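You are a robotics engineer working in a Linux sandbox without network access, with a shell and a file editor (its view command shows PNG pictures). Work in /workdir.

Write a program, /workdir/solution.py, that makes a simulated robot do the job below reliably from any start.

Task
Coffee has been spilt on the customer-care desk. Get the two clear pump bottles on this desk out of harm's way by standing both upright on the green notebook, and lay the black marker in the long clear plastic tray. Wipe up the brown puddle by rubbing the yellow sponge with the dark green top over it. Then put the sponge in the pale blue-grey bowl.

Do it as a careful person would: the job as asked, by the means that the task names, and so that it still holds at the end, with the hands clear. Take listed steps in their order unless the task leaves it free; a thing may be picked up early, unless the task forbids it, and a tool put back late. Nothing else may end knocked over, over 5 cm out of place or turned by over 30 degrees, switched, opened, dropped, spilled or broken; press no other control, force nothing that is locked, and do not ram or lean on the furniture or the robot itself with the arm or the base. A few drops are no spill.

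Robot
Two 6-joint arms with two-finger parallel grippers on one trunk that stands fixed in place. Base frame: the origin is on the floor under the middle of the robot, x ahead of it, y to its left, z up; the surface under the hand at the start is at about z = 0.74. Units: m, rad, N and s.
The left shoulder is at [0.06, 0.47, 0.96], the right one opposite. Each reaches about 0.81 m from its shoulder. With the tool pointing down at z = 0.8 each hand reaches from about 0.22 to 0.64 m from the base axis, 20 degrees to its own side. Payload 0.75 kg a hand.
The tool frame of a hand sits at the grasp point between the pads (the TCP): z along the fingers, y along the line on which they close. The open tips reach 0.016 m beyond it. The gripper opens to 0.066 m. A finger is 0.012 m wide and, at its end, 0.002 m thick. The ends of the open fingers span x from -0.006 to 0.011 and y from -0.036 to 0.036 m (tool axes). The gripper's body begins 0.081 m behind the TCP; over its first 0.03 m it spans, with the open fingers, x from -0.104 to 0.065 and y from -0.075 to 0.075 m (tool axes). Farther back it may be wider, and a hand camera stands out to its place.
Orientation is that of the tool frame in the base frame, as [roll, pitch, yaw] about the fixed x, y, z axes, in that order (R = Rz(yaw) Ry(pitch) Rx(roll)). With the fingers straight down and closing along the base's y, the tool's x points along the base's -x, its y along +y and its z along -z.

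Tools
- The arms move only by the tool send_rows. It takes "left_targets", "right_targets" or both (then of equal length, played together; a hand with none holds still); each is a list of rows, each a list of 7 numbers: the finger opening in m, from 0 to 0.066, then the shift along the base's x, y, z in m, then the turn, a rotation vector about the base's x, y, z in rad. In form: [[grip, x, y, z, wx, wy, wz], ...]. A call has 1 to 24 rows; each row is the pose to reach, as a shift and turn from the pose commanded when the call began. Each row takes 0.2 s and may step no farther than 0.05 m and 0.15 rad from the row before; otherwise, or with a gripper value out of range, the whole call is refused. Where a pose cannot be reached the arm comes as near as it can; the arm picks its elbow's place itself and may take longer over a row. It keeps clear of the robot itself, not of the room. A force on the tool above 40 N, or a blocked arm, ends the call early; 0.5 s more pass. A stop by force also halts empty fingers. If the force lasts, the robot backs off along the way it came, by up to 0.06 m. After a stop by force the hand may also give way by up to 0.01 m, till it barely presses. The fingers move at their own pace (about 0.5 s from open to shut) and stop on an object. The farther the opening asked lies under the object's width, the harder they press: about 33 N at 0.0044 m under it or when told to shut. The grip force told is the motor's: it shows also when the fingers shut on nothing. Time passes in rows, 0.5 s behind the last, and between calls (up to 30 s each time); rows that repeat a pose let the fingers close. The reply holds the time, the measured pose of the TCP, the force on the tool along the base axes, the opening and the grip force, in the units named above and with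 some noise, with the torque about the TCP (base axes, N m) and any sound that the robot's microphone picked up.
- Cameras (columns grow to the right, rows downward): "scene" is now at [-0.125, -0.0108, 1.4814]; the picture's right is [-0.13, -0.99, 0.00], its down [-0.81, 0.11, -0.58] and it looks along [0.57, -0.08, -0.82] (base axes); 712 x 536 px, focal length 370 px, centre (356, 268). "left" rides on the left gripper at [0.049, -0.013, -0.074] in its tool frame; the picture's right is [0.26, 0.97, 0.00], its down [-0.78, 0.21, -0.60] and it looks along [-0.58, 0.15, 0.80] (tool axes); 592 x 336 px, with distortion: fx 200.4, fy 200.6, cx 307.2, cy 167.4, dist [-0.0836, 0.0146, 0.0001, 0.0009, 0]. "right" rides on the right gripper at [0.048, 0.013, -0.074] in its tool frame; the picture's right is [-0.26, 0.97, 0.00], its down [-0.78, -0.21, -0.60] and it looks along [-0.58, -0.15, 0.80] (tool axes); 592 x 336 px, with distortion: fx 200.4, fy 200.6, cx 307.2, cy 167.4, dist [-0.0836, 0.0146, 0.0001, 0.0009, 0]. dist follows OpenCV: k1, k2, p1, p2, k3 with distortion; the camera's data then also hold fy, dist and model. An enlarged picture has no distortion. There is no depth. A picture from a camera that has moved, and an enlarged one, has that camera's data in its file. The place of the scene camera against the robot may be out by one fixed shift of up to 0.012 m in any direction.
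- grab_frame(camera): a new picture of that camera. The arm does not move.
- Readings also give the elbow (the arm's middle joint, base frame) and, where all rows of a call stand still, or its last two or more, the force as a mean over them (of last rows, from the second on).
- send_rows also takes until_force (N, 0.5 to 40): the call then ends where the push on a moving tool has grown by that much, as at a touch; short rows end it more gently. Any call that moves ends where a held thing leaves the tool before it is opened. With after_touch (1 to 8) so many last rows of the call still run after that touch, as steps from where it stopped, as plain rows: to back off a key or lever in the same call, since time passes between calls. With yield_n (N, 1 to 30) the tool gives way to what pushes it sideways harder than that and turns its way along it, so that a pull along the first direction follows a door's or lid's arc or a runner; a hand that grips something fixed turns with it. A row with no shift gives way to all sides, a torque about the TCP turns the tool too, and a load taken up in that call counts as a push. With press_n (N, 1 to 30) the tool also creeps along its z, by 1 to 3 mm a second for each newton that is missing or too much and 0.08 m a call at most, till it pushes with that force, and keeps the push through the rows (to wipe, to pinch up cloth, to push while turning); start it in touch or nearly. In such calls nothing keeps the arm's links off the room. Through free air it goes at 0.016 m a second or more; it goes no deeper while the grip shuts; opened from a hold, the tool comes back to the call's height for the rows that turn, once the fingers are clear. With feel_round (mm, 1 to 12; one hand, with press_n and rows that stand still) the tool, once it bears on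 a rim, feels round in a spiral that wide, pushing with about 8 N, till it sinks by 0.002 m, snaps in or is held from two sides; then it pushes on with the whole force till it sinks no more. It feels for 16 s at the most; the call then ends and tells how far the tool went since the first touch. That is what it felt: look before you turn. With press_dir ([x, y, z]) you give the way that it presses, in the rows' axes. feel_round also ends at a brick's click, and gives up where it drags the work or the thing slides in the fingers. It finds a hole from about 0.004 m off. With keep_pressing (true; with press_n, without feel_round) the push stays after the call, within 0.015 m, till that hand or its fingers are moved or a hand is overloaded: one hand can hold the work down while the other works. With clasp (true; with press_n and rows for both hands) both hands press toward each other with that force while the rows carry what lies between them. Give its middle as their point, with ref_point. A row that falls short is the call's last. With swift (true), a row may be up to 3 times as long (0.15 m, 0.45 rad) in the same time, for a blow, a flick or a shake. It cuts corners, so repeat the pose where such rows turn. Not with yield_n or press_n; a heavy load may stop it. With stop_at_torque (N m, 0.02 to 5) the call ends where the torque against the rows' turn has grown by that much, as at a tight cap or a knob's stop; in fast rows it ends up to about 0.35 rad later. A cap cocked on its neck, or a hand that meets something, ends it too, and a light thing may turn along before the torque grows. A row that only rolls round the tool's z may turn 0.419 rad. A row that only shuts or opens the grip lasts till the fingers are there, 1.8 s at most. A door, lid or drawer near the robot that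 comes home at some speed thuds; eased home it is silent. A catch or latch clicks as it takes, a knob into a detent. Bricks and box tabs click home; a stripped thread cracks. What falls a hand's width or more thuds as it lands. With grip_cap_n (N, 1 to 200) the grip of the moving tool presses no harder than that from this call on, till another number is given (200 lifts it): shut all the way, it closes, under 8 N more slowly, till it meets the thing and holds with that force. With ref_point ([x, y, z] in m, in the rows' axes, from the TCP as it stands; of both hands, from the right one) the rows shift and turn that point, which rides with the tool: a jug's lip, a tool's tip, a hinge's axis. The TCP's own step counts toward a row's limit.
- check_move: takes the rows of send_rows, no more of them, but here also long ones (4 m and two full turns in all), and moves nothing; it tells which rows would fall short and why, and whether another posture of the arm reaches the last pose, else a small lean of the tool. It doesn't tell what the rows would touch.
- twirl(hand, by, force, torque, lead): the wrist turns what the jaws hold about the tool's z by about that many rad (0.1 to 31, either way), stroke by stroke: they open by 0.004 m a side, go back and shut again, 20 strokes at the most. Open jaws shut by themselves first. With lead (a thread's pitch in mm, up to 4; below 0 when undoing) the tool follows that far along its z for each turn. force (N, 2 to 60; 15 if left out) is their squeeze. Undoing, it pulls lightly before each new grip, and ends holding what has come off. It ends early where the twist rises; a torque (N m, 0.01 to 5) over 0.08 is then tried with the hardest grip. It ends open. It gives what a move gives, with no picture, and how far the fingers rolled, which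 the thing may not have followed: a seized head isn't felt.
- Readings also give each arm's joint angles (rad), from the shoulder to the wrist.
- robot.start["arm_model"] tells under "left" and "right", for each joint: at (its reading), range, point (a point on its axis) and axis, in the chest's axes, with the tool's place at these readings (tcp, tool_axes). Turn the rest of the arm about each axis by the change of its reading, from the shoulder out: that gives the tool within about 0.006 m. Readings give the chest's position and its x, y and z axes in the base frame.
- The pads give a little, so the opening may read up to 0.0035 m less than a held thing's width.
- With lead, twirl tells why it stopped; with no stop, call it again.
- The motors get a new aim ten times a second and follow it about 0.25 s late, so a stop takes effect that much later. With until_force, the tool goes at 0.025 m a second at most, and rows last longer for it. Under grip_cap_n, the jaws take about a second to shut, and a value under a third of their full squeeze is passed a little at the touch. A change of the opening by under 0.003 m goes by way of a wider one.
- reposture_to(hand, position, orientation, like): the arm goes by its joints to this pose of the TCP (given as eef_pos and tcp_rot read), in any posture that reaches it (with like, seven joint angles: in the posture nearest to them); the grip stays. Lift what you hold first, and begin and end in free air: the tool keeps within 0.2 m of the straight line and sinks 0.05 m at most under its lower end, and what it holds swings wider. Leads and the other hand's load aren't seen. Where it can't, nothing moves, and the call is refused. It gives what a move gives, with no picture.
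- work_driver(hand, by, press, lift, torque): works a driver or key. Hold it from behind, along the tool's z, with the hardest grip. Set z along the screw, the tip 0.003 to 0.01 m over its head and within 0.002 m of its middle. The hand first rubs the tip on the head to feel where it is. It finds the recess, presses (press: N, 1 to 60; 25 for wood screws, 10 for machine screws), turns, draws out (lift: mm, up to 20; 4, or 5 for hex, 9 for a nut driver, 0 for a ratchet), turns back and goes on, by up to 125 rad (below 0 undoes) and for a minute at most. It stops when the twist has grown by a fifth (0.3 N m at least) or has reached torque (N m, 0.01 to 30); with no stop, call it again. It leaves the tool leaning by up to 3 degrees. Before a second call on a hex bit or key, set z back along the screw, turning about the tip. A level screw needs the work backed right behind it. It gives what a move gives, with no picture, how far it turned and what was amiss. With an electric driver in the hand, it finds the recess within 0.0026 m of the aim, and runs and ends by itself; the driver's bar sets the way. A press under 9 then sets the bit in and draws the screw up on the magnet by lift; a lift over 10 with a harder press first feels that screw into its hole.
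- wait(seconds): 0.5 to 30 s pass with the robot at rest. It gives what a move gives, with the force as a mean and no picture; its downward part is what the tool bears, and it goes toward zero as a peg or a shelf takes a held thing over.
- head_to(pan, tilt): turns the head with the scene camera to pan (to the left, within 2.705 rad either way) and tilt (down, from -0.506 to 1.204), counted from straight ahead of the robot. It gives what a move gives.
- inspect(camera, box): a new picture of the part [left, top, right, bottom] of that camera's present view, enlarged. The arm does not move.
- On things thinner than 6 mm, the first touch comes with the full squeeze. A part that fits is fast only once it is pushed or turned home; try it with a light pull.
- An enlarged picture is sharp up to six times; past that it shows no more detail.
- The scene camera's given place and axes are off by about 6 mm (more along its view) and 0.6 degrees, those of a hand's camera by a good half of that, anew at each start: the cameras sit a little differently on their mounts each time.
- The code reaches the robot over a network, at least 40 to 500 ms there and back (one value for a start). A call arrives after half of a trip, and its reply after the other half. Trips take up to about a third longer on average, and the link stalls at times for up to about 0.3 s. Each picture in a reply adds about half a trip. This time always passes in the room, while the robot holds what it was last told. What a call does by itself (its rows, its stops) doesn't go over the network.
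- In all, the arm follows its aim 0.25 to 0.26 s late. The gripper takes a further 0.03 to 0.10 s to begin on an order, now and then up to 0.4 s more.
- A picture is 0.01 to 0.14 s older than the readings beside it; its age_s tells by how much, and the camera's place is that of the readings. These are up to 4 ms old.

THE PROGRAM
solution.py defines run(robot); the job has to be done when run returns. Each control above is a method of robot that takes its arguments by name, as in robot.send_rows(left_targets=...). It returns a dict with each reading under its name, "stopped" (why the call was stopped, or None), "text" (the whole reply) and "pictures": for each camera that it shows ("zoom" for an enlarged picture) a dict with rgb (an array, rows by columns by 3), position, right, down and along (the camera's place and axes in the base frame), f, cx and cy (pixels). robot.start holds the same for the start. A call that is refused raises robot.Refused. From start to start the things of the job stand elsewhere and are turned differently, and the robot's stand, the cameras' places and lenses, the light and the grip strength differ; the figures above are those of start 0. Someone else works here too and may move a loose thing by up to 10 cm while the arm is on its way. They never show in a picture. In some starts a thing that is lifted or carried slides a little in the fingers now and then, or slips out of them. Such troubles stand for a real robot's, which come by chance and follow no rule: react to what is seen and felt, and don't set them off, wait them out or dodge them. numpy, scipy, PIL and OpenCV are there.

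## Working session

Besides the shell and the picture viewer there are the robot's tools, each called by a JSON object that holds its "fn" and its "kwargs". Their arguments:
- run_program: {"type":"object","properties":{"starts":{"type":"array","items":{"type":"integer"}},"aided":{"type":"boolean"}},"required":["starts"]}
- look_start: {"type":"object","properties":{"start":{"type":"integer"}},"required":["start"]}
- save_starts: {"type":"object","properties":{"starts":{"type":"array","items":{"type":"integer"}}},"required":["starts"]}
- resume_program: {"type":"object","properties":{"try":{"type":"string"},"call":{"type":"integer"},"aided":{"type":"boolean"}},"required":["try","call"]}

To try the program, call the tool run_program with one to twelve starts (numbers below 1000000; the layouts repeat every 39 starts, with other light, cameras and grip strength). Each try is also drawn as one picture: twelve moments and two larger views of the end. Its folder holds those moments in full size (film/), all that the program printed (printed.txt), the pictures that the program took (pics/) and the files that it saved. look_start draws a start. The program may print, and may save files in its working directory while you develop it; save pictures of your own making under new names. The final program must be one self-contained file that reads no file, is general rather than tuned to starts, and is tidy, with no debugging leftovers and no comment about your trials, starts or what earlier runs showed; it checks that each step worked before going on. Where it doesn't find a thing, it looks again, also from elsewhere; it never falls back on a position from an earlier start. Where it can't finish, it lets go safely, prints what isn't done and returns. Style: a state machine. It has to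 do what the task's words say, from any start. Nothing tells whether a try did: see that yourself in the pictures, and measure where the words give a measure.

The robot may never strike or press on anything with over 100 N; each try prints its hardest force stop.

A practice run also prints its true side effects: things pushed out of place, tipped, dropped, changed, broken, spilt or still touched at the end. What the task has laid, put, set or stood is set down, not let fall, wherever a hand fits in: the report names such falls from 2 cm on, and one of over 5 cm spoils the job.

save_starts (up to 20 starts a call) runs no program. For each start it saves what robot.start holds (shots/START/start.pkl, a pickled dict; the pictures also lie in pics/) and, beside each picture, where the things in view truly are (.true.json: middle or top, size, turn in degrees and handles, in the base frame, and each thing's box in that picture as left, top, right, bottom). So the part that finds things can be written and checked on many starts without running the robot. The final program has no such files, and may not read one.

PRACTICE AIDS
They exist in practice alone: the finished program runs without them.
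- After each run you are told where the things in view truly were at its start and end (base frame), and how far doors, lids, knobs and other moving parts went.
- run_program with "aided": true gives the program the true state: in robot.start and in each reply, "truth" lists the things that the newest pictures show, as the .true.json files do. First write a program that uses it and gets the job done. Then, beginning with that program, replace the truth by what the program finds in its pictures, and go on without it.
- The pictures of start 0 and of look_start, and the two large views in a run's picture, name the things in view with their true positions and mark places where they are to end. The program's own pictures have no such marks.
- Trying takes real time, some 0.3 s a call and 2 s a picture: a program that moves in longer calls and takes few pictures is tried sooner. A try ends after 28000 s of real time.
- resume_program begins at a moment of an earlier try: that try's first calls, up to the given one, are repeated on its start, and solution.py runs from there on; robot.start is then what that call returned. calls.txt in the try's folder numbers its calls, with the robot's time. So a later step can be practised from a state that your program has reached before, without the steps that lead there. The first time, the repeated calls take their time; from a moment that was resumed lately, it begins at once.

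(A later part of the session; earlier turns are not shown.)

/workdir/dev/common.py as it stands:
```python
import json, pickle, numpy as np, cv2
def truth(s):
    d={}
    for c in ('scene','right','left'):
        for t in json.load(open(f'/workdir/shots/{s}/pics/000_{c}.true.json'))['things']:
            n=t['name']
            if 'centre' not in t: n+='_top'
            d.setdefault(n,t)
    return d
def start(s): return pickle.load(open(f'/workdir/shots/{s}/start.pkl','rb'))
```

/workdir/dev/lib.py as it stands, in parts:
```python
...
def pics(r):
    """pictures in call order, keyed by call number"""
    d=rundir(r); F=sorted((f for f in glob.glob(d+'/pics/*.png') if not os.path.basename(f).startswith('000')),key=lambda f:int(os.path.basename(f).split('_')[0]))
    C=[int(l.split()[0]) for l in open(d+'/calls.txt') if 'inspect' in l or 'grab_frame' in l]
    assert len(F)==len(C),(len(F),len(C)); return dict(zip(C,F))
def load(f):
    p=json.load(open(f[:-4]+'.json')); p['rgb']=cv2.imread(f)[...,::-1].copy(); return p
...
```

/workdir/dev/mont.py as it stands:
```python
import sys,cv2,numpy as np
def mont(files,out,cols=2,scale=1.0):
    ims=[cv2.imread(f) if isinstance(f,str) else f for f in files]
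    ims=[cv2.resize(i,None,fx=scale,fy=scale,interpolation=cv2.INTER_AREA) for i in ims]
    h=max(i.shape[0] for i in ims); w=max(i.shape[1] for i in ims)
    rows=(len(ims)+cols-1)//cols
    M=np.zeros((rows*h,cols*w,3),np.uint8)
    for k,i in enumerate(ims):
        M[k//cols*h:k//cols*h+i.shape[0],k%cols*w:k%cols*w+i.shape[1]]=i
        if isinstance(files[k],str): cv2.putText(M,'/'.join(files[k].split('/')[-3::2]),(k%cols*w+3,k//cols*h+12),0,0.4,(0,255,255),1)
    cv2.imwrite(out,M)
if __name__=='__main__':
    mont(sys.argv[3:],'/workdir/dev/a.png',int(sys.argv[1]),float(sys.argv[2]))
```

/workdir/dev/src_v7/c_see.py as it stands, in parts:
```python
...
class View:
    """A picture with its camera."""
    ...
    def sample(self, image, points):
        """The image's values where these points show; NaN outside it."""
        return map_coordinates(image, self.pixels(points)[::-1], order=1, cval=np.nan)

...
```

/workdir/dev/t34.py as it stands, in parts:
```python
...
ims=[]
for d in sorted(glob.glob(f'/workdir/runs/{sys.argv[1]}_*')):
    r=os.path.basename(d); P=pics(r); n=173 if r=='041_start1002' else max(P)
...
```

{"fn": "run_program", "kwargs": {"starts": [1012,1013,1014,1015,1016,1017,1018,1019,1020,1021,1022,1023]}}

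```text
start 1012: the program ran to its end; ended at 358 s after 190 calls; force stops 0; side effects: none; picture: runs/046_start1012/film.png
truly, at the start (base frame, m): front sanitizer bottle middle [0.585, 0.002, 0.835], turned -46.0 degrees; notebook middle [0.418, 0.104, 0.746], turned 90.0 degrees; back sanitizer bottle middle [0.66, -0.105, 0.831], turned -28.0 degrees; marker middle [0.53, -0.283, 0.749], turned -180.0 degrees; acrylic pen tray top [0.453, -0.38, 0.743], turned -180.0 degrees; sponge middle [0.375, -0.039, 0.756]; plastic bowl middle [0.39, -0.195, 0.768], turned -178.0 degrees; acrylic pen tray middle [0.453, -0.38, 0.764], turned -180.0 degrees; marker cap middle [0.529, -0.33, 0.75], turned -180.0 degrees; back sanitizer bottle pump middle [0.664, -0.107, 0.942], slid to -0.0 (shut 0.0, open 0.013); front sanitizer bottle pump middle [0.581, 0.002, 0.95], slid to -0.0 (shut 0.0, open 0.013); control key middle [0.641, -0.384, 0.754], slid to 0.0 (shut 0.0, open 0.003); caps key middle [0.666, -0.356, 0.756], slid to 0.0 (shut 0.0, open 0.003); tick key middle [0.682, -0.32, 0.758], slid to 0.0 (shut 0.0, open 0.003); tab key middle [0.675, -0.338, 0.757], slid to 0.0 (shut 0.0, open 0.003); shift key middle [0.66, -0.374, 0.755], slid to 0.0 (shut 0.0, open 0.003)
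truly, at the end (base frame, m): front sanitizer bottle middle [0.456, 0.121, 0.848], turned -21.0 degrees; notebook middle [0.418, 0.104, 0.746], turned 90.0 degrees; back sanitizer bottle middle [0.373, 0.11, 0.844], turned 2.0 degrees; marker middle [0.461, -0.383, 0.753], turned 89.0 degrees; acrylic pen tray top [0.453, -0.383, 0.743], turned 178.0 degrees; sponge middle [0.389, -0.196, 0.76]; plastic bowl middle [0.389, -0.195, 0.768], turned -178.0 degrees; marker cap middle [0.414, -0.381, 0.754], turned 89.0 degrees; acrylic pen tray middle [0.453, -0.383, 0.764], turned 178.0 degrees; back sanitizer bottle pump middle [0.377, 0.11, 0.955], slid to -0.0 (shut 0.0, open 0.013); front sanitizer bottle pump middle [0.453, 0.12, 0.963], slid to -0.0 (shut 0.0, open 0.013)
truly, parts that move: back sanitizer bottle pump slides from 0 (shut) to 13 (open) mm: -0 at the start, -0 to -0 on the way, -0 at the end; front sanitizer bottle pump slides from 0 (shut) to 13 (open) mm: -0 at the start, -0 to -0 on the way, -0 at the end; control key slides from 0 (shut) to 3 (open) mm: 0 at the start, 0 to 0 on the way, 0 at the end; caps key slides from 0 (shut) to 3 (open) mm: 0 at the start, 0 to 0 on the way, 0 at the end; tick key slides from 0 (shut) to 3 (open) mm: 0 at the start, 0 to 0 on the way, 0 at the end; tab key slides from 0 (shut) to 3 (open) mm: 0 at the start, 0 to 0 on the way, 0 at the end; shift key slides from 0 (shut) to 3 (open) mm: 0 at the start, 0 to 0 on the way, 0 at the end; escape key slides from 0 (shut) to 3 (open) mm: 0 at the start, 0 to 0 on the way, 0 at the end
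Setback in fetch_sponge: the sponge is tipping
The job is done.

start 1013: the program ran to its end; ended at 343 s after 180 calls; force stops 0; side effects: none; picture: runs/046_start1013/film.png
truly, at the start (base frame, m): front sanitizer bottle middle [0.558, 0.029, 0.835], turned -161.0 degrees; notebook middle [0.358, 0.216, 0.746], turned 124.0 degrees; back sanitizer bottle middle [0.553, -0.088, 0.831], turned -101.0 degrees; marker middle [0.48, -0.283, 0.749], turned -180.0 degrees; acrylic pen tray top [0.402, -0.38, 0.743], turned 180.0 degrees; sponge middle [0.282, -0.055, 0.756]; plastic bowl middle [0.34, -0.21, 0.768], turned 180.0 degrees; back sanitizer bottle pump middle [0.553, -0.092, 0.942], slid to -0.0 (shut 0.0, open 0.013); acrylic pen tray middle [0.402, -0.38, 0.764], turned 180.0 degrees; marker cap middle [0.479, -0.331, 0.75], turned -180.0 degrees; mug middle [0.59, 0.68, 0.787], turned 20.0 degrees; control key middle [0.591, -0.384, 0.754], slid to 0.0 (shut 0.0, open 0.003); front sanitizer bottle pump middle [0.56, 0.033, 0.95], slid to -0.0 (shut 0.0, open 0.013); caps key middle [0.616, -0.356, 0.756], slid to 0.0 (shut 0.0, open 0.003); shift key middle [0.609, -0.374, 0.755], slid to 0.0 (shut 0.0, open 0.003); tab key middle [0.625, -0.339, 0.757], slid to 0.0 (shut 0.0, open 0.003)
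truly, at the end (base frame, m): front sanitizer bottle middle [0.399, 0.249, 0.848], turned -149.0 degrees; notebook middle [0.358, 0.216, 0.746], turned 124.0 degrees; back sanitizer bottle middle [0.338, 0.171, 0.844], turned -107.0 degrees; marker middle [0.413, -0.379, 0.753], turned 96.0 degrees; acrylic pen tray top [0.403, -0.379, 0.743], turned -179.0 degrees; sponge middle [0.338, -0.214, 0.761]; plastic bowl middle [0.337, -0.212, 0.768], turned 177.0 degrees; front sanitizer bottle pump middle [0.4, 0.253, 0.963], slid to -0.0 (shut 0.0, open 0.013); marker cap middle [0.366, -0.382, 0.754], turned 96.0 degrees; acrylic pen tray middle [0.403, -0.379, 0.764], turned -179.0 degrees; back sanitizer bottle pump middle [0.337, 0.167, 0.955], slid to -0.0 (shut 0.0, open 0.013); mug middle [0.59, 0.68, 0.787], turned 20.0 degrees; control key middle [0.591, -0.384, 0.754], slid to 0.0 (shut 0.0, open 0.003); ticket card middle [0.57, 0.37, 0.74], turned -87.0 degrees; function key middle [0.611, -0.398, 0.754], slid to 0.0 (shut 0.0, open 0.003)
truly, parts that move: back sanitizer bottle pump slides from 0 (shut) to 13 (open) mm: -0 at the start, -0 to -0 on the way, -0 at the end; control key slides from 0 (shut) to 3 (open) mm: 0 at the start, 0 to 0 on the way, 0 at the end; front sanitizer bottle pump slides from 0 (shut) to 13 (open) mm: -0 at the start, -0 to -0 on the way, -0 at the end; caps key slides from 0 (shut) to 3 (open) mm: 0 at the start, 0 to 0 on the way, 0 at the end; shift key slides from 0 (shut) to 3 (open) mm: 0 at the start, 0 to 0 on the way, 0 at the end; tab key slides from 0 (shut) to 3 (open) mm: 0 at the start, 0 to 0 on the way, 0 at the end; tick key slides from 0 (shut) to 3 (open) mm: 0 at the start, 0 to 0 on the way, 0 at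 the end; function key slides from 0 (shut) to 3 (open) mm: 0 at the start, 0 to 0 on the way, 0 at the end
The job is done.

start 1014: the program ran to its end; ended at 379 s after 179 calls; force stops 0; side effects: none; picture: runs/046_start1014/film.png
truly, at the start (base frame, m): front sanitizer bottle middle [0.547, 0.009, 0.835], turned 172.0 degrees; notebook middle [0.369, 0.113, 0.746], turned -45.0 degrees; back sanitizer bottle middle [0.643, -0.13, 0.831], turned 67.0 degrees; marker middle [0.48, -0.283, 0.749], turned -180.0 degrees; acrylic pen tray top [0.403, -0.38, 0.743], turned -180.0 degrees; sponge middle [0.285, -0.076, 0.756]; plastic bowl middle [0.342, -0.224, 0.768], turned -165.0 degrees; acrylic pen tray middle [0.403, -0.38, 0.764], turned -180.0 degrees; marker cap middle [0.479, -0.33, 0.75], turned -180.0 degrees; mug middle [0.59, 0.68, 0.787], turned 20.0 degrees; back sanitizer bottle pump middle [0.644, -0.126, 0.942], slid to -0.0 (shut 0.0, open 0.013); control key middle [0.591, -0.384, 0.754], slid to 0.0 (shut 0.0, open 0.003); shift key middle [0.61, -0.374, 0.755], slid to 0.0 (shut 0.0, open 0.003); caps key middle [0.616, -0.356, 0.756], slid to 0.0 (shut 0.0, open 0.003); function key middle [0.611, -0.398, 0.754], slid to 0.0 (shut 0.0, open 0.003); tab key middle [0.625, -0.338, 0.757], slid to 0.0 (shut 0.0, open 0.003)
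truly, at the end (base frame, m): front sanitizer bottle middle [0.395, 0.154, 0.848], turned 172.0 degrees; notebook middle [0.369, 0.113, 0.746], turned -45.0 degrees; back sanitizer bottle middle [0.314, 0.089, 0.844], turned 102.0 degrees; marker middle [0.409, -0.385, 0.753], turned 94.0 degrees; acrylic pen tray top [0.402, -0.384, 0.743], turned -179.0 degrees; sponge middle [0.344, -0.223, 0.76]; plastic bowl middle [0.344, -0.224, 0.768], turned -166.0 degrees; marker cap middle [0.362, -0.387, 0.754], turned 93.0 degrees; acrylic pen tray middle [0.402, -0.384, 0.764], turned -179.0 degrees; front sanitizer bottle pump middle [0.398, 0.156, 0.963], slid to -0.0 (shut 0.0, open 0.013); mug middle [0.59, 0.68, 0.787], turned 20.0 degrees; control key middle [0.591, -0.384, 0.754], slid to 0.0 (shut 0.0, open 0.003); ticket card middle [0.57, 0.37, 0.74], turned -87.0 degrees; back sanitizer bottle pump middle [0.312, 0.093, 0.955], slid to -0.0 (shut 0.0, open 0.013); function key middle [0.611, -0.398, 0.754], slid to 0.0 (shut 0.0, open 0.003)
truly, parts that move: back sanitizer bottle pump slides from 0 (shut) to 13 (open) mm: -0 at the start, -0 to -0 on the way, -0 at the end; control key slides from 0 (shut) to 3 (open) mm: 0 at the start, 0 to 0 on the way, 0 at the end; shift key slides from 0 (shut) to 3 (open) mm: 0 at the start, 0 to 0 on the way, 0 at the end; caps key slides from 0 (shut) to 3 (open) mm: 0 at the start, 0 to 0 on the way, 0 at the end; function key slides from 0 (shut) to 3 (open) mm: 0 at the start, 0 to 0 on the way, 0 at the end; tab key slides from 0 (shut) to 3 (open) mm: 0 at the start, 0 to 0 on the way, 0 at the end; tick key slides from 0 (shut) to 3 (open) mm: 0 at the start, 0 to 0 on the way, 0 at the end; front sanitizer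 bottle pump slides from 0 (shut) to 13 (open) mm: -0 at the start, -0 to -0 on the way, -0 at the end
The job is done.

start 1015: the program ran to its end; ended at 340 s after 177 calls; force stops 0; side effects: none; picture: runs/046_start1015/film.png
truly, at the start (base frame, m): front sanitizer bottle middle [0.581, 0.067, 0.835], turned 168.0 degrees; notebook middle [0.374, 0.173, 0.746], turned 132.0 degrees; back sanitizer bottle middle [0.634, -0.092, 0.831], turned 42.0 degrees; marker middle [0.53, -0.233, 0.749], turned -180.0 degrees; acrylic pen tray top [0.452, -0.33, 0.743], turned 180.0 degrees; sponge middle [0.37, -0.01, 0.756]; plastic bowl middle [0.384, -0.177, 0.768], turned 39.0 degrees; front sanitizer bottle pump middle [0.585, 0.069, 0.95], slid to -0.0 (shut 0.0, open 0.013); back sanitizer bottle pump middle [0.637, -0.089, 0.942], slid to -0.0 (shut 0.0, open 0.013); acrylic pen tray middle [0.452, -0.33, 0.764], turned 180.0 degrees; marker cap middle [0.529, -0.281, 0.75], turned -180.0 degrees; extension card middle [0.61, 0.26, 0.74], turned -94.0 degrees
truly, at the end (base frame, m): front sanitizer bottle middle [0.421, 0.2, 0.848], turned 168.0 degrees; notebook middle [0.374, 0.173, 0.746], turned 132.0 degrees; back sanitizer bottle middle [0.335, 0.157, 0.844], turned 76.0 degrees; marker middle [0.466, -0.336, 0.753], turned 93.0 degrees; acrylic pen tray top [0.453, -0.334, 0.743], turned -179.0 degrees; sponge middle [0.384, -0.175, 0.76]; plastic bowl middle [0.384, -0.176, 0.768], turned 39.0 degrees; front sanitizer bottle pump middle [0.424, 0.202, 0.963], slid to -0.0 (shut 0.0, open 0.013); back sanitizer bottle pump middle [0.336, 0.161, 0.955], slid to -0.0 (shut 0.0, open 0.013); marker cap middle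 [0.418, -0.338, 0.754], turned 93.0 degrees; acrylic pen tray middle [0.453, -0.334, 0.764], turned -179.0 degrees
truly, parts that move: front sanitizer bottle pump slides from 0 (shut) to 13 (open) mm: -0 at the start, -0 to -0 on the way, -0 at the end; back sanitizer bottle pump slides from 0 (shut) to 13 (open) mm: -0 at the start, -0 to -0 on the way, -0 at the end; escape key slides from 0 (shut) to 3 (open) mm: 0 at the start, 0 to 0 on the way, 0 at the end; tick key slides from 0 (shut) to 3 (open) mm: 0 at the start, 0 to 0 on the way, 0 at the end; one key slides from 0 (shut) to 3 (open) mm: 0 at the start, 0 to 0 on the way, 0 at the end; tab key slides from 0 (shut) to 3 (open) mm: 0 at the start, 0 to 0 on the way, 0 at the end; caps key slides from 0 (shut) to 3 (open) mm: 0 at the start, 0 to 0 on the way, 0 at the end; shift key slides from 0 (shut) to 3 (open) mm: 0 at the start, 0 to 0 on the way, 0 at the end
The job is done.

start 1016: the program ran to its end; ended at 415 s after 175 calls; force stops 0; side effects: none; picture: runs/046_start1016/film.png
truly, at the start (base frame, m): front sanitizer bottle middle [0.546, 0.078, 0.835], turned 77.0 degrees; notebook middle [0.363, 0.242, 0.746], turned 35.0 degrees; back sanitizer bottle middle [0.574, -0.08, 0.831], turned -122.0 degrees; marker middle [0.48, -0.233, 0.749], turned -180.0 degrees; acrylic pen tray top [0.402, -0.33, 0.743], turned 180.0 degrees; sponge middle [0.31, 0.016, 0.756]; plastic bowl middle [0.342, -0.167, 0.768], turned 8.0 degrees; back sanitizer bottle pump middle [0.572, -0.084, 0.942], slid to -0.0 (shut 0.0, open 0.013); mug middle [0.59, 0.73, 0.787], turned 20.0 degrees; acrylic pen tray middle [0.402, -0.33, 0.764], turned 180.0 degrees; marker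 cap middle [0.479, -0.281, 0.75], turned -180.0 degrees; coaching phone mute key middle [0.659, 0.831, 0.801], slid to 0.0 (shut 0.0, open 0.002); coaching phone speaker key middle [0.641, 0.831, 0.78], slid to 0.0 (shut 0.0, open 0.002); coaching phone hold key middle [0.677, 0.831, 0.823], slid to 0.0 (shut 0.0, open 0.002); coaching phone nine key middle [0.653, 0.865, 0.795], slid to 0.0 (shut 0.0, open 0.002); coaching phone six key middle [0.665, 0.865, 0.809], slid to 0.0 (shut 0.0, open 0.002)
truly, at the end (base frame, m): front sanitizer bottle middle [0.347, 0.288, 0.848], turned 83.0 degrees; notebook middle [0.363, 0.242, 0.746], turned 35.0 degrees; back sanitizer bottle middle [0.382, 0.195, 0.844], turned -95.0 degrees; marker middle [0.415, -0.334, 0.753], turned 89.0 degrees; acrylic pen tray top [0.403, -0.333, 0.743], turned 177.0 degrees; sponge middle [0.344, -0.166, 0.76]; plastic bowl middle [0.344, -0.166, 0.768], turned 8.0 degrees; front sanitizer bottle pump middle [0.35, 0.285, 0.963], slid to -0.0 (shut 0.0, open 0.013); back sanitizer bottle pump middle [0.382, 0.191, 0.955], slid to -0.0 (shut 0.0, open 0.013); marker cap middle [0.368, -0.332, 0.754], turned 89.0 degrees; acrylic pen tray middle [0.403, -0.333, 0.764], turned 177.0 degrees; ticket card middle [0.57, 0.42, 0.74], turned -87.0 degrees; mug middle [0.59, 0.73, 0.787], turned 20.0 degrees
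truly, parts that move: back sanitizer bottle pump slides from 0 (shut) to 13 (open) mm: -0 at the start, -0 to -0 on the way, -0 at the end; coaching phone mute key slides from 0 (shut) to 2 (open) mm: 0 at the start, 0 to 0 on the way, 0 at the end; coaching phone speaker key slides from 0 (shut) to 2 (open) mm: 0 at the start, 0 to 0 on the way, 0 at the end; coaching phone hold key slides from 0 (shut) to 2 (open) mm: 0 at the start, 0 to 0 on the way, 0 at the end; coaching phone nine key slides from 0 (shut) to 2 (open) mm: 0 at the start, 0 to 0 on the way, 0 at the end; coaching phone six key slides from 0 (shut) to 2 (open) mm: 0 at the start, 0 to 0 on the way, 0 at the end; front sanitizer bottle pump slides from 0 (shut) to 13 (open) mm: -0 at the start, -0 to -0 on the way, -0 at the end; control key slides from 0 (shut) to 3 (open) mm: 0 at the start, 0 to 0 on the way, 0 at the end
The job is done.

start 1017: the program ran to its end; ended at 381 s after 189 calls; force stops 0; side effects: none; picture: runs/046_start1017/film.png
truly, at the start (base frame, m): front sanitizer bottle middle [0.559, -0.025, 0.835], turned -22.0 degrees; notebook middle [0.352, 0.15, 0.746], turned -32.0 degrees; back sanitizer bottle middle [0.658, -0.102, 0.831], turned 111.0 degrees; marker middle [0.48, -0.333, 0.749], turned -180.0 degrees; acrylic pen tray top [0.402, -0.43, 0.743], turned 180.0 degrees; sponge middle [0.303, -0.072, 0.756]; plastic bowl middle [0.349, -0.262, 0.768], turned 168.0 degrees; mug middle [0.59, 0.63, 0.787], turned 20.0 degrees; front sanitizer bottle pump middle [0.555, -0.027, 0.95], slid to -0.0 (shut 0.0, open 0.013); coaching phone speaker key middle [0.641, 0.731, 0.78], slid to 0.0 (shut 0.0, open 0.002); coaching phone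 mute key middle [0.659, 0.731, 0.801], slid to 0.0 (shut 0.0, open 0.002); coaching phone hold key middle [0.677, 0.731, 0.823], slid to 0.0 (shut 0.0, open 0.002); coaching phone hash key middle [0.641, 0.765, 0.78], slid to 0.0 (shut 0.0, open 0.002); back sanitizer bottle pump middle [0.656, -0.098, 0.942], slid to -0.0 (shut 0.0, open 0.013); coaching phone nine key middle [0.653, 0.765, 0.795], slid to 0.0 (shut 0.0, open 0.002); coaching phone six key middle [0.665, 0.765, 0.809], slid to 0.0 (shut 0.0, open 0.002)
truly, at the end (base frame, m): front sanitizer bottle middle [0.401, 0.182, 0.848], turned -2.0 degrees; notebook middle [0.352, 0.15, 0.746], turned -32.0 degrees; back sanitizer bottle middle [0.349, 0.102, 0.844], turned 142.0 degrees; marker middle [0.415, -0.431, 0.753], turned 95.0 degrees; acrylic pen tray top [0.402, -0.431, 0.743], turned -179.0 degrees; sponge middle [0.347, -0.253, 0.76]; plastic bowl middle [0.347, -0.254, 0.768], turned 169.0 degrees; marker cap middle [0.368, -0.435, 0.754], turned 95.0 degrees; acrylic pen tray middle [0.402, -0.431, 0.764], turned -179.0 degrees; front sanitizer bottle pump middle [0.398, 0.179, 0.963], slid to -0.0 (shut 0.0, open 0.013); mug middle [0.59, 0.63, 0.787], turned 20.0 degrees; control key middle [0.591, -0.434, 0.754], slid to 0.0 (shut 0.0, open 0.003); back sanitizer bottle pump middle [0.345, 0.104, 0.955], slid to -0.0 (shut 0.0, open 0.013); function key middle [0.611, -0.448, 0.754], slid to 0.0 (shut 0.0, open 0.003); shift key middle [0.609, -0.424, 0.755], slid to 0.0 (shut 0.0, open 0.003); caps key middle [0.616, -0.406, 0.756], slid to 0.0 (shut 0.0, open 0.003)
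truly, parts that move: front sanitizer bottle pump slides from 0 (shut) to 13 (open) mm: -0 at the start, -0 to -0 on the way, -0 at the end; coaching phone speaker key slides from 0 (shut) to 2 (open) mm: 0 at the start, 0 to 0 on the way, 0 at the end; coaching phone mute key slides from 0 (shut) to 2 (open) mm: 0 at the start, 0 to 0 on the way, 0 at the end; coaching phone hold key slides from 0 (shut) to 2 (open) mm: 0 at the start, 0 to 0 on the way, 0 at the end; coaching phone hash key slides from 0 (shut) to 2 (open) mm: 0 at the start, 0 to 0 on the way, 0 at the end; back sanitizer bottle pump slides from 0 (shut) to 13 (open) mm: -0 at the start, -0 to -0 on the way, -0 at the end; coaching phone nine key slides from 0 (shut) to 2 (open) mm: 0 at the start, 0 to 0 on the way, 0 at the end; coaching phone six key slides from 0 (shut) to 2 (open) mm: 0 at the start, 0 to 0 on the way, 0 at the end
The job is done.

start 1018: the program ran to its end; ended at 400 s after 184 calls; force stops 0; side effects: none; picture: runs/046_start1018/film.png
truly, at the start (base frame, m): front sanitizer bottle middle [0.514, 0.063, 0.835], turned 128.0 degrees; notebook middle [0.395, 0.268, 0.746], turned -162.0 degrees; back sanitizer bottle middle [0.61, 0.04, 0.831], turned 180.0 degrees; marker middle [0.48, -0.233, 0.749], turned -180.0 degrees; acrylic pen tray top [0.402, -0.33, 0.743], turned 180.0 degrees; sponge middle [0.327, 0.054, 0.756]; plastic bowl middle [0.332, -0.171, 0.768], turned -73.0 degrees; front sanitizer bottle pump middle [0.518, 0.062, 0.95], slid to -0.0 (shut 0.0, open 0.013); acrylic pen tray middle [0.402, -0.33, 0.764], turned 180.0 degrees; marker cap middle [0.479, -0.281, 0.75], turned -180.0 degrees; back sanitizer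 bottle pump middle [0.606, 0.039, 0.942], slid to -0.0 (shut 0.0, open 0.013); control key middle [0.591, -0.334, 0.754], slid to 0.0 (shut 0.0, open 0.003); caps key middle [0.616, -0.306, 0.756], slid to 0.0 (shut 0.0, open 0.003); tick key middle [0.632, -0.27, 0.758], slid to 0.0 (shut 0.0, open 0.003); tab key middle [0.625, -0.289, 0.757], slid to 0.0 (shut 0.0, open 0.003); shift key middle [0.609, -0.324, 0.755], slid to 0.0 (shut 0.0, open 0.003)
truly, at the end (base frame, m): front sanitizer bottle middle [0.4, 0.217, 0.848], turned 132.0 degrees; notebook middle [0.395, 0.268, 0.746], turned -162.0 degrees; back sanitizer bottle middle [0.398, 0.308, 0.844], turned -172.0 degrees; marker middle [0.415, -0.335, 0.753], turned 82.0 degrees; acrylic pen tray top [0.404, -0.334, 0.743], turned 177.0 degrees; sponge middle [0.333, -0.169, 0.76]; plastic bowl middle [0.333, -0.17, 0.768], turned -72.0 degrees; back sanitizer bottle pump middle [0.394, 0.307, 0.955], slid to -0.0 (shut 0.0, open 0.013); front sanitizer bottle pump middle [0.404, 0.217, 0.963], slid to -0.0 (shut 0.0, open 0.013); marker cap middle [0.368, -0.328, 0.754], turned 82.0 degrees; acrylic pen tray middle [0.404, -0.334, 0.764], turned 177.0 degrees; ticket card middle [0.57, 0.42, 0.74], turned -87.0 degrees; mug middle [0.59, 0.73, 0.787], turned 20.0 degrees
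truly, parts that move: front sanitizer bottle pump slides from 0 (shut) to 13 (open) mm: -0 at the start, -0 to -0 on the way, -0 at the end; back sanitizer bottle pump slides from 0 (shut) to 13 (open) mm: -0 at the start, -0 to 0.4 on the way, -0 at the end; control key slides from 0 (shut) to 3 (open) mm: 0 at the start, 0 to 0 on the way, 0 at the end; caps key slides from 0 (shut) to 3 (open) mm: 0 at the start, 0 to 0 on the way, 0 at the end; tick key slides from 0 (shut) to 3 (open) mm: 0 at the start, 0 to 0 on the way, 0 at the end; tab key slides from 0 (shut) to 3 (open) mm: 0 at the start, 0 to 0 on the way, 0 at the end; shift key slides from 0 (shut) to 3 (open) mm: 0 at the start, 0 to 0 on the way, 0 at the end; escape key slides from 0 (shut) to 3 (open) mm: 0 at the start, 0 to 0 on the way, 0 at the end
The job is done.

start 1019: the program ran to its end; ended at 395 s after 194 calls; force stops 0; side effects: none; picture: runs/046_start1019/film.png
truly, at the start (base frame, m): front sanitizer bottle middle [0.485, -0.055, 0.835], turned 71.0 degrees; notebook middle [0.291, 0.137, 0.746], turned -153.0 degrees; back sanitizer bottle middle [0.621, -0.105, 0.831], turned 126.0 degrees; marker middle [0.43, -0.283, 0.749], turned -180.0 degrees; acrylic pen tray top [0.352, -0.38, 0.743], turned 180.0 degrees; sponge middle [0.274, -0.049, 0.756]; plastic bowl middle [0.291, -0.215, 0.768], turned 87.0 degrees; front sanitizer bottle pump middle [0.487, -0.059, 0.95], slid to -0.0 (shut 0.0, open 0.013); acrylic pen tray middle [0.352, -0.38, 0.764], turned 180.0 degrees; marker cap middle [0.429, -0.33, 0.75], turned -180.0 degrees; control key middle [0.541, -0.384, 0.754], slid to 0.0 (shut 0.0, open 0.003); back sanitizer bottle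 pump middle [0.618, -0.102, 0.942], slid to -0.0 (shut 0.0, open 0.013); caps key middle [0.566, -0.356, 0.756], slid to 0.0 (shut 0.0, open 0.003); shift key middle [0.559, -0.374, 0.755], slid to 0.0 (shut 0.0, open 0.003); tab key middle [0.575, -0.339, 0.757], slid to 0.0 (shut 0.0, open 0.003); tick key middle [0.582, -0.32, 0.758], slid to 0.0 (shut 0.0, open 0.003)
truly, at the end (base frame, m): front sanitizer bottle middle [0.258, 0.191, 0.848], turned 100.0 degrees; notebook middle [0.291, 0.137, 0.746], turned -153.0 degrees; back sanitizer bottle middle [0.324, 0.126, 0.844], turned 159.0 degrees; marker middle [0.364, -0.384, 0.753], turned 85.0 degrees; acrylic pen tray top [0.354, -0.384, 0.743], turned 177.0 degrees; sponge middle [0.29, -0.215, 0.761]; plastic bowl middle [0.289, -0.216, 0.768], turned 89.0 degrees; acrylic pen tray middle [0.354, -0.384, 0.764], turned 177.0 degrees; marker cap middle [0.317, -0.378, 0.754], turned 85.0 degrees; front sanitizer bottle pump middle [0.261, 0.189, 0.963], slid to -0.0 (shut 0.0, open 0.013); mug middle [0.54, 0.68, 0.787], turned 20.0 degrees; control key middle [0.541, -0.384, 0.754], slid to 0.0 (shut 0.0, open 0.003); function key middle [0.561, -0.398, 0.754], slid to 0.0 (shut 0.0, open 0.003); back sanitizer bottle pump middle [0.32, 0.128, 0.955], slid to -0.0 (shut 0.0, open 0.013); shift key middle [0.559, -0.374, 0.755], slid to 0.0 (shut 0.0, open 0.003); alt key middle [0.58, -0.411, 0.754], slid to 0.0 (shut 0.0, open 0.003)
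truly, parts that move: front sanitizer bottle pump slides from 0 (shut) to 13 (open) mm: -0 at the start, -0 to -0 on the way, -0 at the end; control key slides from 0 (shut) to 3 (open) mm: 0 at the start, 0 to 0 on the way, 0 at the end; back sanitizer bottle pump slides from 0 (shut) to 13 (open) mm: -0 at the start, -0 to -0 on the way, -0 at the end; caps key slides from 0 (shut) to 3 (open) mm: 0 at the start, 0 to 0 on the way, 0 at the end; shift key slides from 0 (shut) to 3 (open) mm: 0 at the start, 0 to 0 on the way, 0 at the end; tab key slides from 0 (shut) to 3 (open) mm: 0 at the start, 0 to 0 on the way, 0 at the end; tick key slides from 0 (shut) to 3 (open) mm: 0 at the start, 0 to 0 on the way, 0 at the end; function key slides from 0 (shut) to 3 (open) mm: 0 at the start, 0 to 0 on the way, 0 at the end
The job is done.

start 1020: the program ran to its end; ended at 379 s after 183 calls; force stops 0; side effects: none; picture: runs/046_start1020/film.png
truly, at the start (base frame, m): front sanitizer bottle middle [0.513, -0.094, 0.835], turned 101.0 degrees; notebook middle [0.341, 0.026, 0.746], turned -87.0 degrees; back sanitizer bottle middle [0.681, -0.208, 0.831], turned 103.0 degrees; marker middle [0.48, -0.383, 0.749], turned -180.0 degrees; acrylic pen tray top [0.403, -0.48, 0.743], turned -180.0 degrees; sponge middle [0.307, -0.14, 0.756]; plastic bowl middle [0.34, -0.31, 0.768], turned -180.0 degrees; mug middle [0.59, 0.58, 0.787], turned 20.0 degrees; coaching phone speaker key middle [0.641, 0.681, 0.78], slid to 0.0 (shut 0.0, open 0.002); coaching phone mute key middle [0.658, 0.681, 0.801], slid to 0.0 (shut 0.0, open 0.002); acrylic pen tray middle [0.403, -0.48, 0.764], turned -180.0 degrees; coaching phone hold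 key middle [0.676, 0.681, 0.823], slid to 0.0 (shut 0.0, open 0.002); coaching phone hash key middle [0.641, 0.715, 0.78], slid to 0.0 (shut 0.0, open 0.002); coaching phone nine key middle [0.653, 0.715, 0.795], slid to 0.0 (shut 0.0, open 0.002); coaching phone six key middle [0.665, 0.715, 0.809], slid to 0.0 (shut 0.0, open 0.002); coaching phone three key middle [0.676, 0.715, 0.823], slid to 0.0 (shut 0.0, open 0.002)
truly, at the end (base frame, m): front sanitizer bottle middle [0.388, 0.036, 0.848], turned 119.0 degrees; notebook middle [0.341, 0.026, 0.746], turned -87.0 degrees; back sanitizer bottle middle [0.298, 0.023, 0.844], turned 144.0 degrees; marker middle [0.411, -0.485, 0.753], turned 90.0 degrees; acrylic pen tray top [0.403, -0.483, 0.743], turned -180.0 degrees; sponge middle [0.337, -0.313, 0.761]; plastic bowl middle [0.337, -0.314, 0.768], turned 180.0 degrees; marker cap middle [0.364, -0.484, 0.754], turned 90.0 degrees; acrylic pen tray middle [0.403, -0.483, 0.764], turned -180.0 degrees; mug middle [0.59, 0.58, 0.787], turned 20.0 degrees; control key middle [0.591, -0.484, 0.754], slid to 0.0 (shut 0.0, open 0.003); function key middle [0.611, -0.498, 0.754], slid to 0.0 (shut 0.0, open 0.003); shift key middle [0.61, -0.474, 0.755], slid to 0.0 (shut 0.0, open 0.003); caps key middle [0.616, -0.456, 0.756], slid to 0.0 (shut 0.0, open 0.003); alt key middle [0.63, -0.511, 0.754], slid to 0.0 (shut 0.0, open 0.003); tab key middle [0.625, -0.438, 0.757], slid to 0.0 (shut 0.0, open 0.003)
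truly, parts that move: coaching phone speaker key slides from 0 (shut) to 2 (open) mm: 0 at the start, 0 to 0 on the way, 0 at the end; coaching phone mute key slides from 0 (shut) to 2 (open) mm: 0 at the start, 0 to 0 on the way, 0 at the end; coaching phone hold key slides from 0 (shut) to 2 (open) mm: 0 at the start, 0 to 0 on the way, 0 at the end; coaching phone hash key slides from 0 (shut) to 2 (open) mm: 0 at the start, 0 to 0 on the way, 0 at the end; coaching phone nine key slides from 0 (shut) to 2 (open) mm: 0 at the start, 0 to 0 on the way, 0 at the end; coaching phone six key slides from 0 (shut) to 2 (open) mm: 0 at the start, 0 to 0 on the way, 0 at the end; coaching phone three key slides from 0 (shut) to 2 (open) mm: 0 at the start, 0 to 0 on the way, 0 at the end; front sanitizer bottle pump slides from 0 (shut) to 13 (open) mm: -0 at the start, -0 to -0 on the way, -0 at the end
The job is done.

start 1021: the program ran to its end; ended at 412 s after 189 calls; force stops 0; side effects: none; picture: runs/046_start1021/film.png
truly, at the start (base frame, m): front sanitizer bottle middle [0.562, 0.02, 0.835], turned 13.0 degrees; notebook middle [0.381, 0.129, 0.746], turned 153.0 degrees; back sanitizer bottle middle [0.654, -0.117, 0.831], turned 39.0 degrees; marker middle [0.53, -0.283, 0.749], turned -180.0 degrees; acrylic pen tray top [0.452, -0.38, 0.743], turned 180.0 degrees; sponge middle [0.37, -0.06, 0.756]; plastic bowl middle [0.373, -0.203, 0.768], turned -84.0 degrees; mug middle [0.64, 0.68, 0.787], turned 20.0 degrees; acrylic pen tray middle [0.452, -0.38, 0.764], turned 180.0 degrees; front sanitizer bottle pump middle [0.56, 0.016, 0.95], slid to -0.0 (shut 0.0, open 0.013); back sanitizer bottle pump middle [0.657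, -0.114, 0.942], slid to -0.0 (shut 0.0, open 0.013); marker cap middle [0.529, -0.331, 0.75], turned -180.0 degrees; coaching phone speaker key middle [0.691, 0.781, 0.78], slid to 0.0 (shut 0.0, open 0.002); coaching phone mute key middle [0.709, 0.781, 0.801], slid to 0.0 (shut 0.0, open 0.002); coaching phone hold key middle [0.727, 0.781, 0.823], slid to 0.0 (shut 0.0, open 0.002); coaching phone hash key middle [0.691, 0.815, 0.78], slid to 0.0 (shut 0.0, open 0.002)
truly, at the end (base frame, m): front sanitizer bottle middle [0.418, 0.172, 0.848], turned 15.0 degrees; notebook middle [0.381, 0.129, 0.746], turned 153.0 degrees; back sanitizer bottle middle [0.344, 0.109, 0.844], turned 72.0 degrees; marker middle [0.46, -0.385, 0.753], turned 91.0 degrees; acrylic pen tray top [0.453, -0.383, 0.743], turned -180.0 degrees; sponge middle [0.371, -0.204, 0.761]; plastic bowl middle [0.372, -0.205, 0.768], turned -84.0 degrees; marker cap middle [0.413, -0.385, 0.754], turned 91.0 degrees; acrylic pen tray middle [0.453, -0.383, 0.764], turned -180.0 degrees; front sanitizer bottle pump middle [0.416, 0.168, 0.963], slid to -0.0 (shut 0.0, open 0.013); back sanitizer bottle pump middle [0.345, 0.113, 0.955], slid to -0.0 (shut 0.0, open 0.013)
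truly, parts that move: front sanitizer bottle pump slides from 0 (shut) to 13 (open) mm: -0 at the start, -0 to -0 on the way, -0 at the end; back sanitizer bottle pump slides from 0 (shut) to 13 (open) mm: -0 at the start, -0 to -0 on the way, -0 at the end; coaching phone speaker key slides from 0 (shut) to 2 (open) mm: 0 at the start, 0 to 0 on the way, 0 at the end; coaching phone mute key slides from 0 (shut) to 2 (open) mm: 0 at the start, 0 to 0 on the way, 0 at the end; coaching phone hold key slides from 0 (shut) to 2 (open) mm: 0 at the start, 0 to 0 on the way, 0 at the end; coaching phone hash key slides from 0 (shut) to 2 (open) mm: 0 at the start, 0 to 0 on the way, 0 at the end; escape key slides from 0 (shut) to 3 (open) mm: 0 at the start, 0 to 0 on the way, 0 at the end; tick key slides from 0 (shut) to 3 (open) mm: 0 at the start, 0 to 0 on the way, 0 at the end
The job is done.

start 1022: the program ran to its end; ended at 368 s after 188 calls; force stops 0; side effects: none; picture: runs/046_start1022/film.png
truly, at the start (base frame, m): front sanitizer bottle middle [0.555, -0.08, 0.835], turned -80.0 degrees; notebook middle [0.386, 0.124, 0.746], turned 166.0 degrees; back sanitizer bottle middle [0.611, -0.215, 0.831], turned 179.0 degrees; marker middle [0.48, -0.333, 0.749], turned -180.0 degrees; acrylic pen tray top [0.403, -0.43, 0.743], turned -180.0 degrees; sponge middle [0.294, -0.116, 0.756]; plastic bowl middle [0.34, -0.26, 0.768], turned -180.0 degrees; mug middle [0.59, 0.63, 0.787], turned 20.0 degrees; back sanitizer bottle pump middle [0.607, -0.215, 0.942], slid to -0.0 (shut 0.0, open 0.013); acrylic pen tray middle [0.403, -0.43, 0.764], turned -180.0 degrees; marker cap middle [0.479, -0.38, 0.75], turned -180.0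 degrees; coaching phone mute key middle [0.658, 0.731, 0.801], slid to 0.0 (shut 0.0, open 0.002); coaching phone hold key middle [0.676, 0.731, 0.823], slid to 0.0 (shut 0.0, open 0.002); coaching phone speaker key middle [0.641, 0.731, 0.78], slid to 0.0 (shut 0.0, open 0.002); front sanitizer bottle pump middle [0.552, -0.078, 0.95], slid to -0.0 (shut 0.0, open 0.013); coaching phone six key middle [0.665, 0.765, 0.809], slid to 0.0 (shut 0.0, open 0.002)
truly, at the end (base frame, m): front sanitizer bottle middle [0.381, 0.175, 0.848], turned -71.0 degrees; notebook middle [0.386, 0.124, 0.746], turned 166.0 degrees; back sanitizer bottle middle [0.362, 0.089, 0.844], turned -143.0 degrees; marker middle [0.411, -0.436, 0.753], turned 93.0 degrees; acrylic pen tray top [0.402, -0.434, 0.743], turned -179.0 degrees; sponge middle [0.337, -0.266, 0.76]; plastic bowl middle [0.338, -0.265, 0.768], turned -178.0 degrees; marker cap middle [0.363, -0.437, 0.754], turned 93.0 degrees; acrylic pen tray middle [0.402, -0.434, 0.764], turned -179.0 degrees; front sanitizer bottle pump middle [0.377, 0.177, 0.963], slid to -0.0 (shut 0.0, open 0.013); mug middle [0.59, 0.63, 0.787], turned 20.0 degrees; control key middle [0.591, -0.434, 0.754], slid to 0.0 (shut 0.0, open 0.003); function key middle [0.611, -0.448, 0.754], slid to 0.0 (shut 0.0, open 0.003); shift key middle [0.61, -0.424, 0.755], slid to 0.0 (shut 0.0, open 0.003); alt key middle [0.63, -0.461, 0.754], slid to 0.0 (shut 0.0, open 0.003); caps key middle [0.616, -0.406, 0.756], slid to 0.0 (shut 0.0, open 0.003)
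truly, parts that move: back sanitizer bottle pump slides from 0 (shut) to 13 (open) mm: -0 at the start, -0 to -0 on the way, -0 at the end; coaching phone mute key slides from 0 (shut) to 2 (open) mm: 0 at the start, 0 to 0 on the way, 0 at the end; coaching phone hold key slides from 0 (shut) to 2 (open) mm: 0 at the start, 0 to 0 on the way, 0 at the end; coaching phone speaker key slides from 0 (shut) to 2 (open) mm: 0 at the start, 0 to 0 on the way, 0 at the end; front sanitizer bottle pump slides from 0 (shut) to 13 (open) mm: -0 at the start, -0 to -0 on the way, -0 at the end; coaching phone six key slides from 0 (shut) to 2 (open) mm: 0 at the start, 0 to 0 on the way, 0 at the end; control key slides from 0 (shut) to 3 (open) mm: 0 at the start, 0 to 0 on the way, 0 at the end; shift key slides from 0 (shut) to 3 (open) mm: 0 at the start, 0 to 0 on the way, 0 at the end
The job is done.

start 1023: the program ran to its end; ended at 381 s after 183 calls; force stops 0; side effects: none; picture: runs/046_start1023/film.png
truly, at the start (base frame, m): front sanitizer bottle middle [0.529, -0.003, 0.835], turned 121.0 degrees; notebook middle [0.351, 0.107, 0.746], turned 166.0 degrees; back sanitizer bottle middle [0.672, -0.138, 0.831], turned 155.0 degrees; marker middle [0.48, -0.283, 0.749], turned -180.0 degrees; acrylic pen tray top [0.402, -0.38, 0.743], turned 180.0 degrees; sponge middle [0.325, -0.075, 0.756]; plastic bowl middle [0.34, -0.21, 0.768], turned 180.0 degrees; mug middle [0.59, 0.68, 0.787], turned 20.0 degrees; front sanitizer bottle pump middle [0.533, -0.004, 0.95], slid to -0.0 (shut 0.0, open 0.013); acrylic pen tray middle [0.402, -0.38, 0.764], turned 180.0 degrees; back sanitizer bottle pump middle [0.668, -0.137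, 0.942], slid to -0.0 (shut 0.0, open 0.013); marker cap middle [0.479, -0.331, 0.75], turned -180.0 degrees; coaching phone speaker key middle [0.641, 0.781, 0.78], slid to 0.0 (shut 0.0, open 0.002); coaching phone mute key middle [0.659, 0.781, 0.801], slid to 0.0 (shut 0.0, open 0.002); coaching phone hold key middle [0.677, 0.781, 0.823], slid to 0.0 (shut 0.0, open 0.002); coaching phone hash key middle [0.641, 0.815, 0.78], slid to 0.0 (shut 0.0, open 0.002)
truly, at the end (base frame, m): front sanitizer bottle middle [0.367, 0.15, 0.848], turned 120.0 degrees; notebook middle [0.351, 0.107, 0.746], turned 166.0 degrees; back sanitizer bottle middle [0.294, 0.058, 0.844], turned -136.0 degrees; marker middle [0.409, -0.384, 0.753], turned 91.0 degrees; acrylic pen tray top [0.402, -0.382, 0.743], turned -180.0 degrees; sponge middle [0.337, -0.217, 0.76]; plastic bowl middle [0.337, -0.218, 0.768], turned -179.0 degrees; marker cap middle [0.361, -0.384, 0.754], turned 91.0 degrees; acrylic pen tray middle [0.402, -0.382, 0.764], turned -180.0 degrees; front sanitizer bottle pump middle [0.371, 0.149, 0.963], slid to -0.0 (shut 0.0, open 0.013); mug middle [0.59, 0.68, 0.787], turned 20.0 degrees; control key middle [0.591, -0.384, 0.754], slid to 0.0 (shut 0.0, open 0.003); ticket card middle [0.57, 0.37, 0.74], turned -87.0 degrees; function key middle [0.611, -0.398, 0.754], slid to 0.0 (shut 0.0, open 0.003)
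truly, parts that move: front sanitizer bottle pump slides from 0 (shut) to 13 (open) mm: -0 at the start, -0 to -0 on the way, -0 at the end; back sanitizer bottle pump slides from 0 (shut) to 13 (open) mm: -0 at the start, -0 to -0 on the way, -0 at the end; coaching phone speaker key slides from 0 (shut) to 2 (open) mm: 0 at the start, 0 to 0 on the way, 0 at the end; coaching phone mute key slides from 0 (shut) to 2 (open) mm: 0 at the start, 0 to 0 on the way, 0 at the end; coaching phone hold key slides from 0 (shut) to 2 (open) mm: 0 at the start, 0 to 0 on the way, 0 at the end; coaching phone hash key slides from 0 (shut) to 2 (open) mm: 0 at the start, 0 to 0 on the way, 0 at the end; control key slides from 0 (shut) to 3 (open) mm: 0 at the start, 0 to 0 on the way, 0 at the end; tick key slides from 0 (shut) to 3 (open) mm: 0 at the start, 0 to 0 on the way, 0 at the end
The job is done.
```

```bash
cd /workdir/dev; cat > t36.py <<'EOF'
from lib import *
ims=[]
for d in sorted(glob.glob(f'/workdir/runs/{sys.argv[1]}_*')):
    r=os.path.basename(d); P=pics(r); ns=sorted(P)[-3:-1]
    # stitch the two last survey tiles on the desk plane
    xs=np.arange(0.66,0.17,-0.002); ys=np.arange(0.5,-0.56,-0.002)
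    G=np.stack(np.meshgrid(xs,ys,[0.75],indexing='ij'),-1)[:,:,0]
    out=np.zeros(G.shape)
    for n in ns[::-1]:
        v=View(load(P[n])); s=np.stack([v.sample(v.rgb[...,k],G) for k in(2,1,0)],-1)
        out=np.where(np.isfinite(s),s,out)
    out=np.uint8(out); cv2.putText(out,r[9:],(3,15),0,.5,(0,0,255),2); ims.append(out)
mont(ims,'a.png',3,1.0)
EOF
python t36.py 046; grep -A22 'STATE carry' ../runs/040_start126/out.txt | grep -v sag | cut -c1-120 | tail -12; awk '/STATE stand/{n++} n==2' ../runs/040_start126/out.txt | head -8 | cut -c1-120
```

```text
68   go r [ 0.6386 -0.1667  0.9344] p30 s0 n2 err [-0.8 -0.9 -5.6] F [-0.3, 1.2, -6.7] gap 0.0315 32.9
69  see 069:right bottle 0.83 [ 0.6433 -0.1677  0.9269] h9 tilt4.1 [ 5. -5. -2.]
70  moved bottle 0.0 0.68 0.56 [ 0.6669 -0.1453  0.91  ] h-17 tilt0.0 [ 29.  18. -19.]
71  moved notebook 0.0 0.66 [0.3569 0.0986 0.752 ] h76 tilt0.0 [ 6. -8.  6.]
72   go r [ 0.6074 -0.1453  0.9344] p30 s0 n2 err [-1.  -0.8 -4.7] F [-1.8, -1.5, -4.7] gap 0.0315 32.5
73  see 073:right bottle 0.84 [ 0.6112 -0.1462  0.9279] h18 tilt4.6 [ 4. -4. -2.]
74   go r [ 0.5769 -0.1231  0.9344] p30 s0 n2 err [ 0.9  0.9 -3.5] F [4.7, 3.6, -6.4] gap 0.0315 32.8
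75  see 075:right bottle 0.79 [ 0.5825 -0.1224  0.9289] h20 tilt4.5 [ 4. -4. -2.]
76   go r [ 0.5465 -0.1008  0.9344] p30 s0 n2 err [-0.6 -1.7 -0.7] F [-0.4, -0.3, -4.3] gap 0.0315 33.2
77  see 077:right bottle 0.82 [ 0.5514 -0.1019  0.9322] h23 tilt4.0 [ 6. -5. -2.]
78   go r [ 0.516  -0.0785  0.9344] p30 s0 n2 err [-0.1 -1.5 -2.3] F [-2.5, -4.5, -5.5] gap 0.0315 33.0
79  see 079:right bottle 0.81 [ 0.5205 -0.0795  0.9303] h22 tilt4.3 [ 6. -5. -2.]
92 STATE stand_bottle t=173 cpu 37
93   go r [0.333  0.0545 0.9244] p30 s0 n1 err [-0.8  0.4 -1.5] F [-0.8, 4.0, -4.5] gap 0.0315 32.7
94   go r [0.333  0.0545 0.9194] p30 s0 n1 err [0.8 1.1 1.5] F [3.5, 8.8, -3.2] gap 0.0315 33.2
95   go r [0.333  0.0545 0.9144] p30 s0 n1 err [2.4 0.7 5.1] F [-1.2, -2.4, -4.9] gap 0.0315 33.1
96   go r [0.3354 0.0552 0.9195] p29 s0 n1 err [ 0.5 -0.1  0.3] F [-1.0, -0.3, -3.0] gap 0.0315 32.6
96  lower True [0.3359 0.0551 0.9198]
97   go r [0.3359 0.0551 0.9198] p29 s0 n1 err [0.  0.  0.3] F [-1.8, 0.2, -3.9] gap 0.0315 33.4
98  jaws 0.066 gap 0.0661 0.1
```

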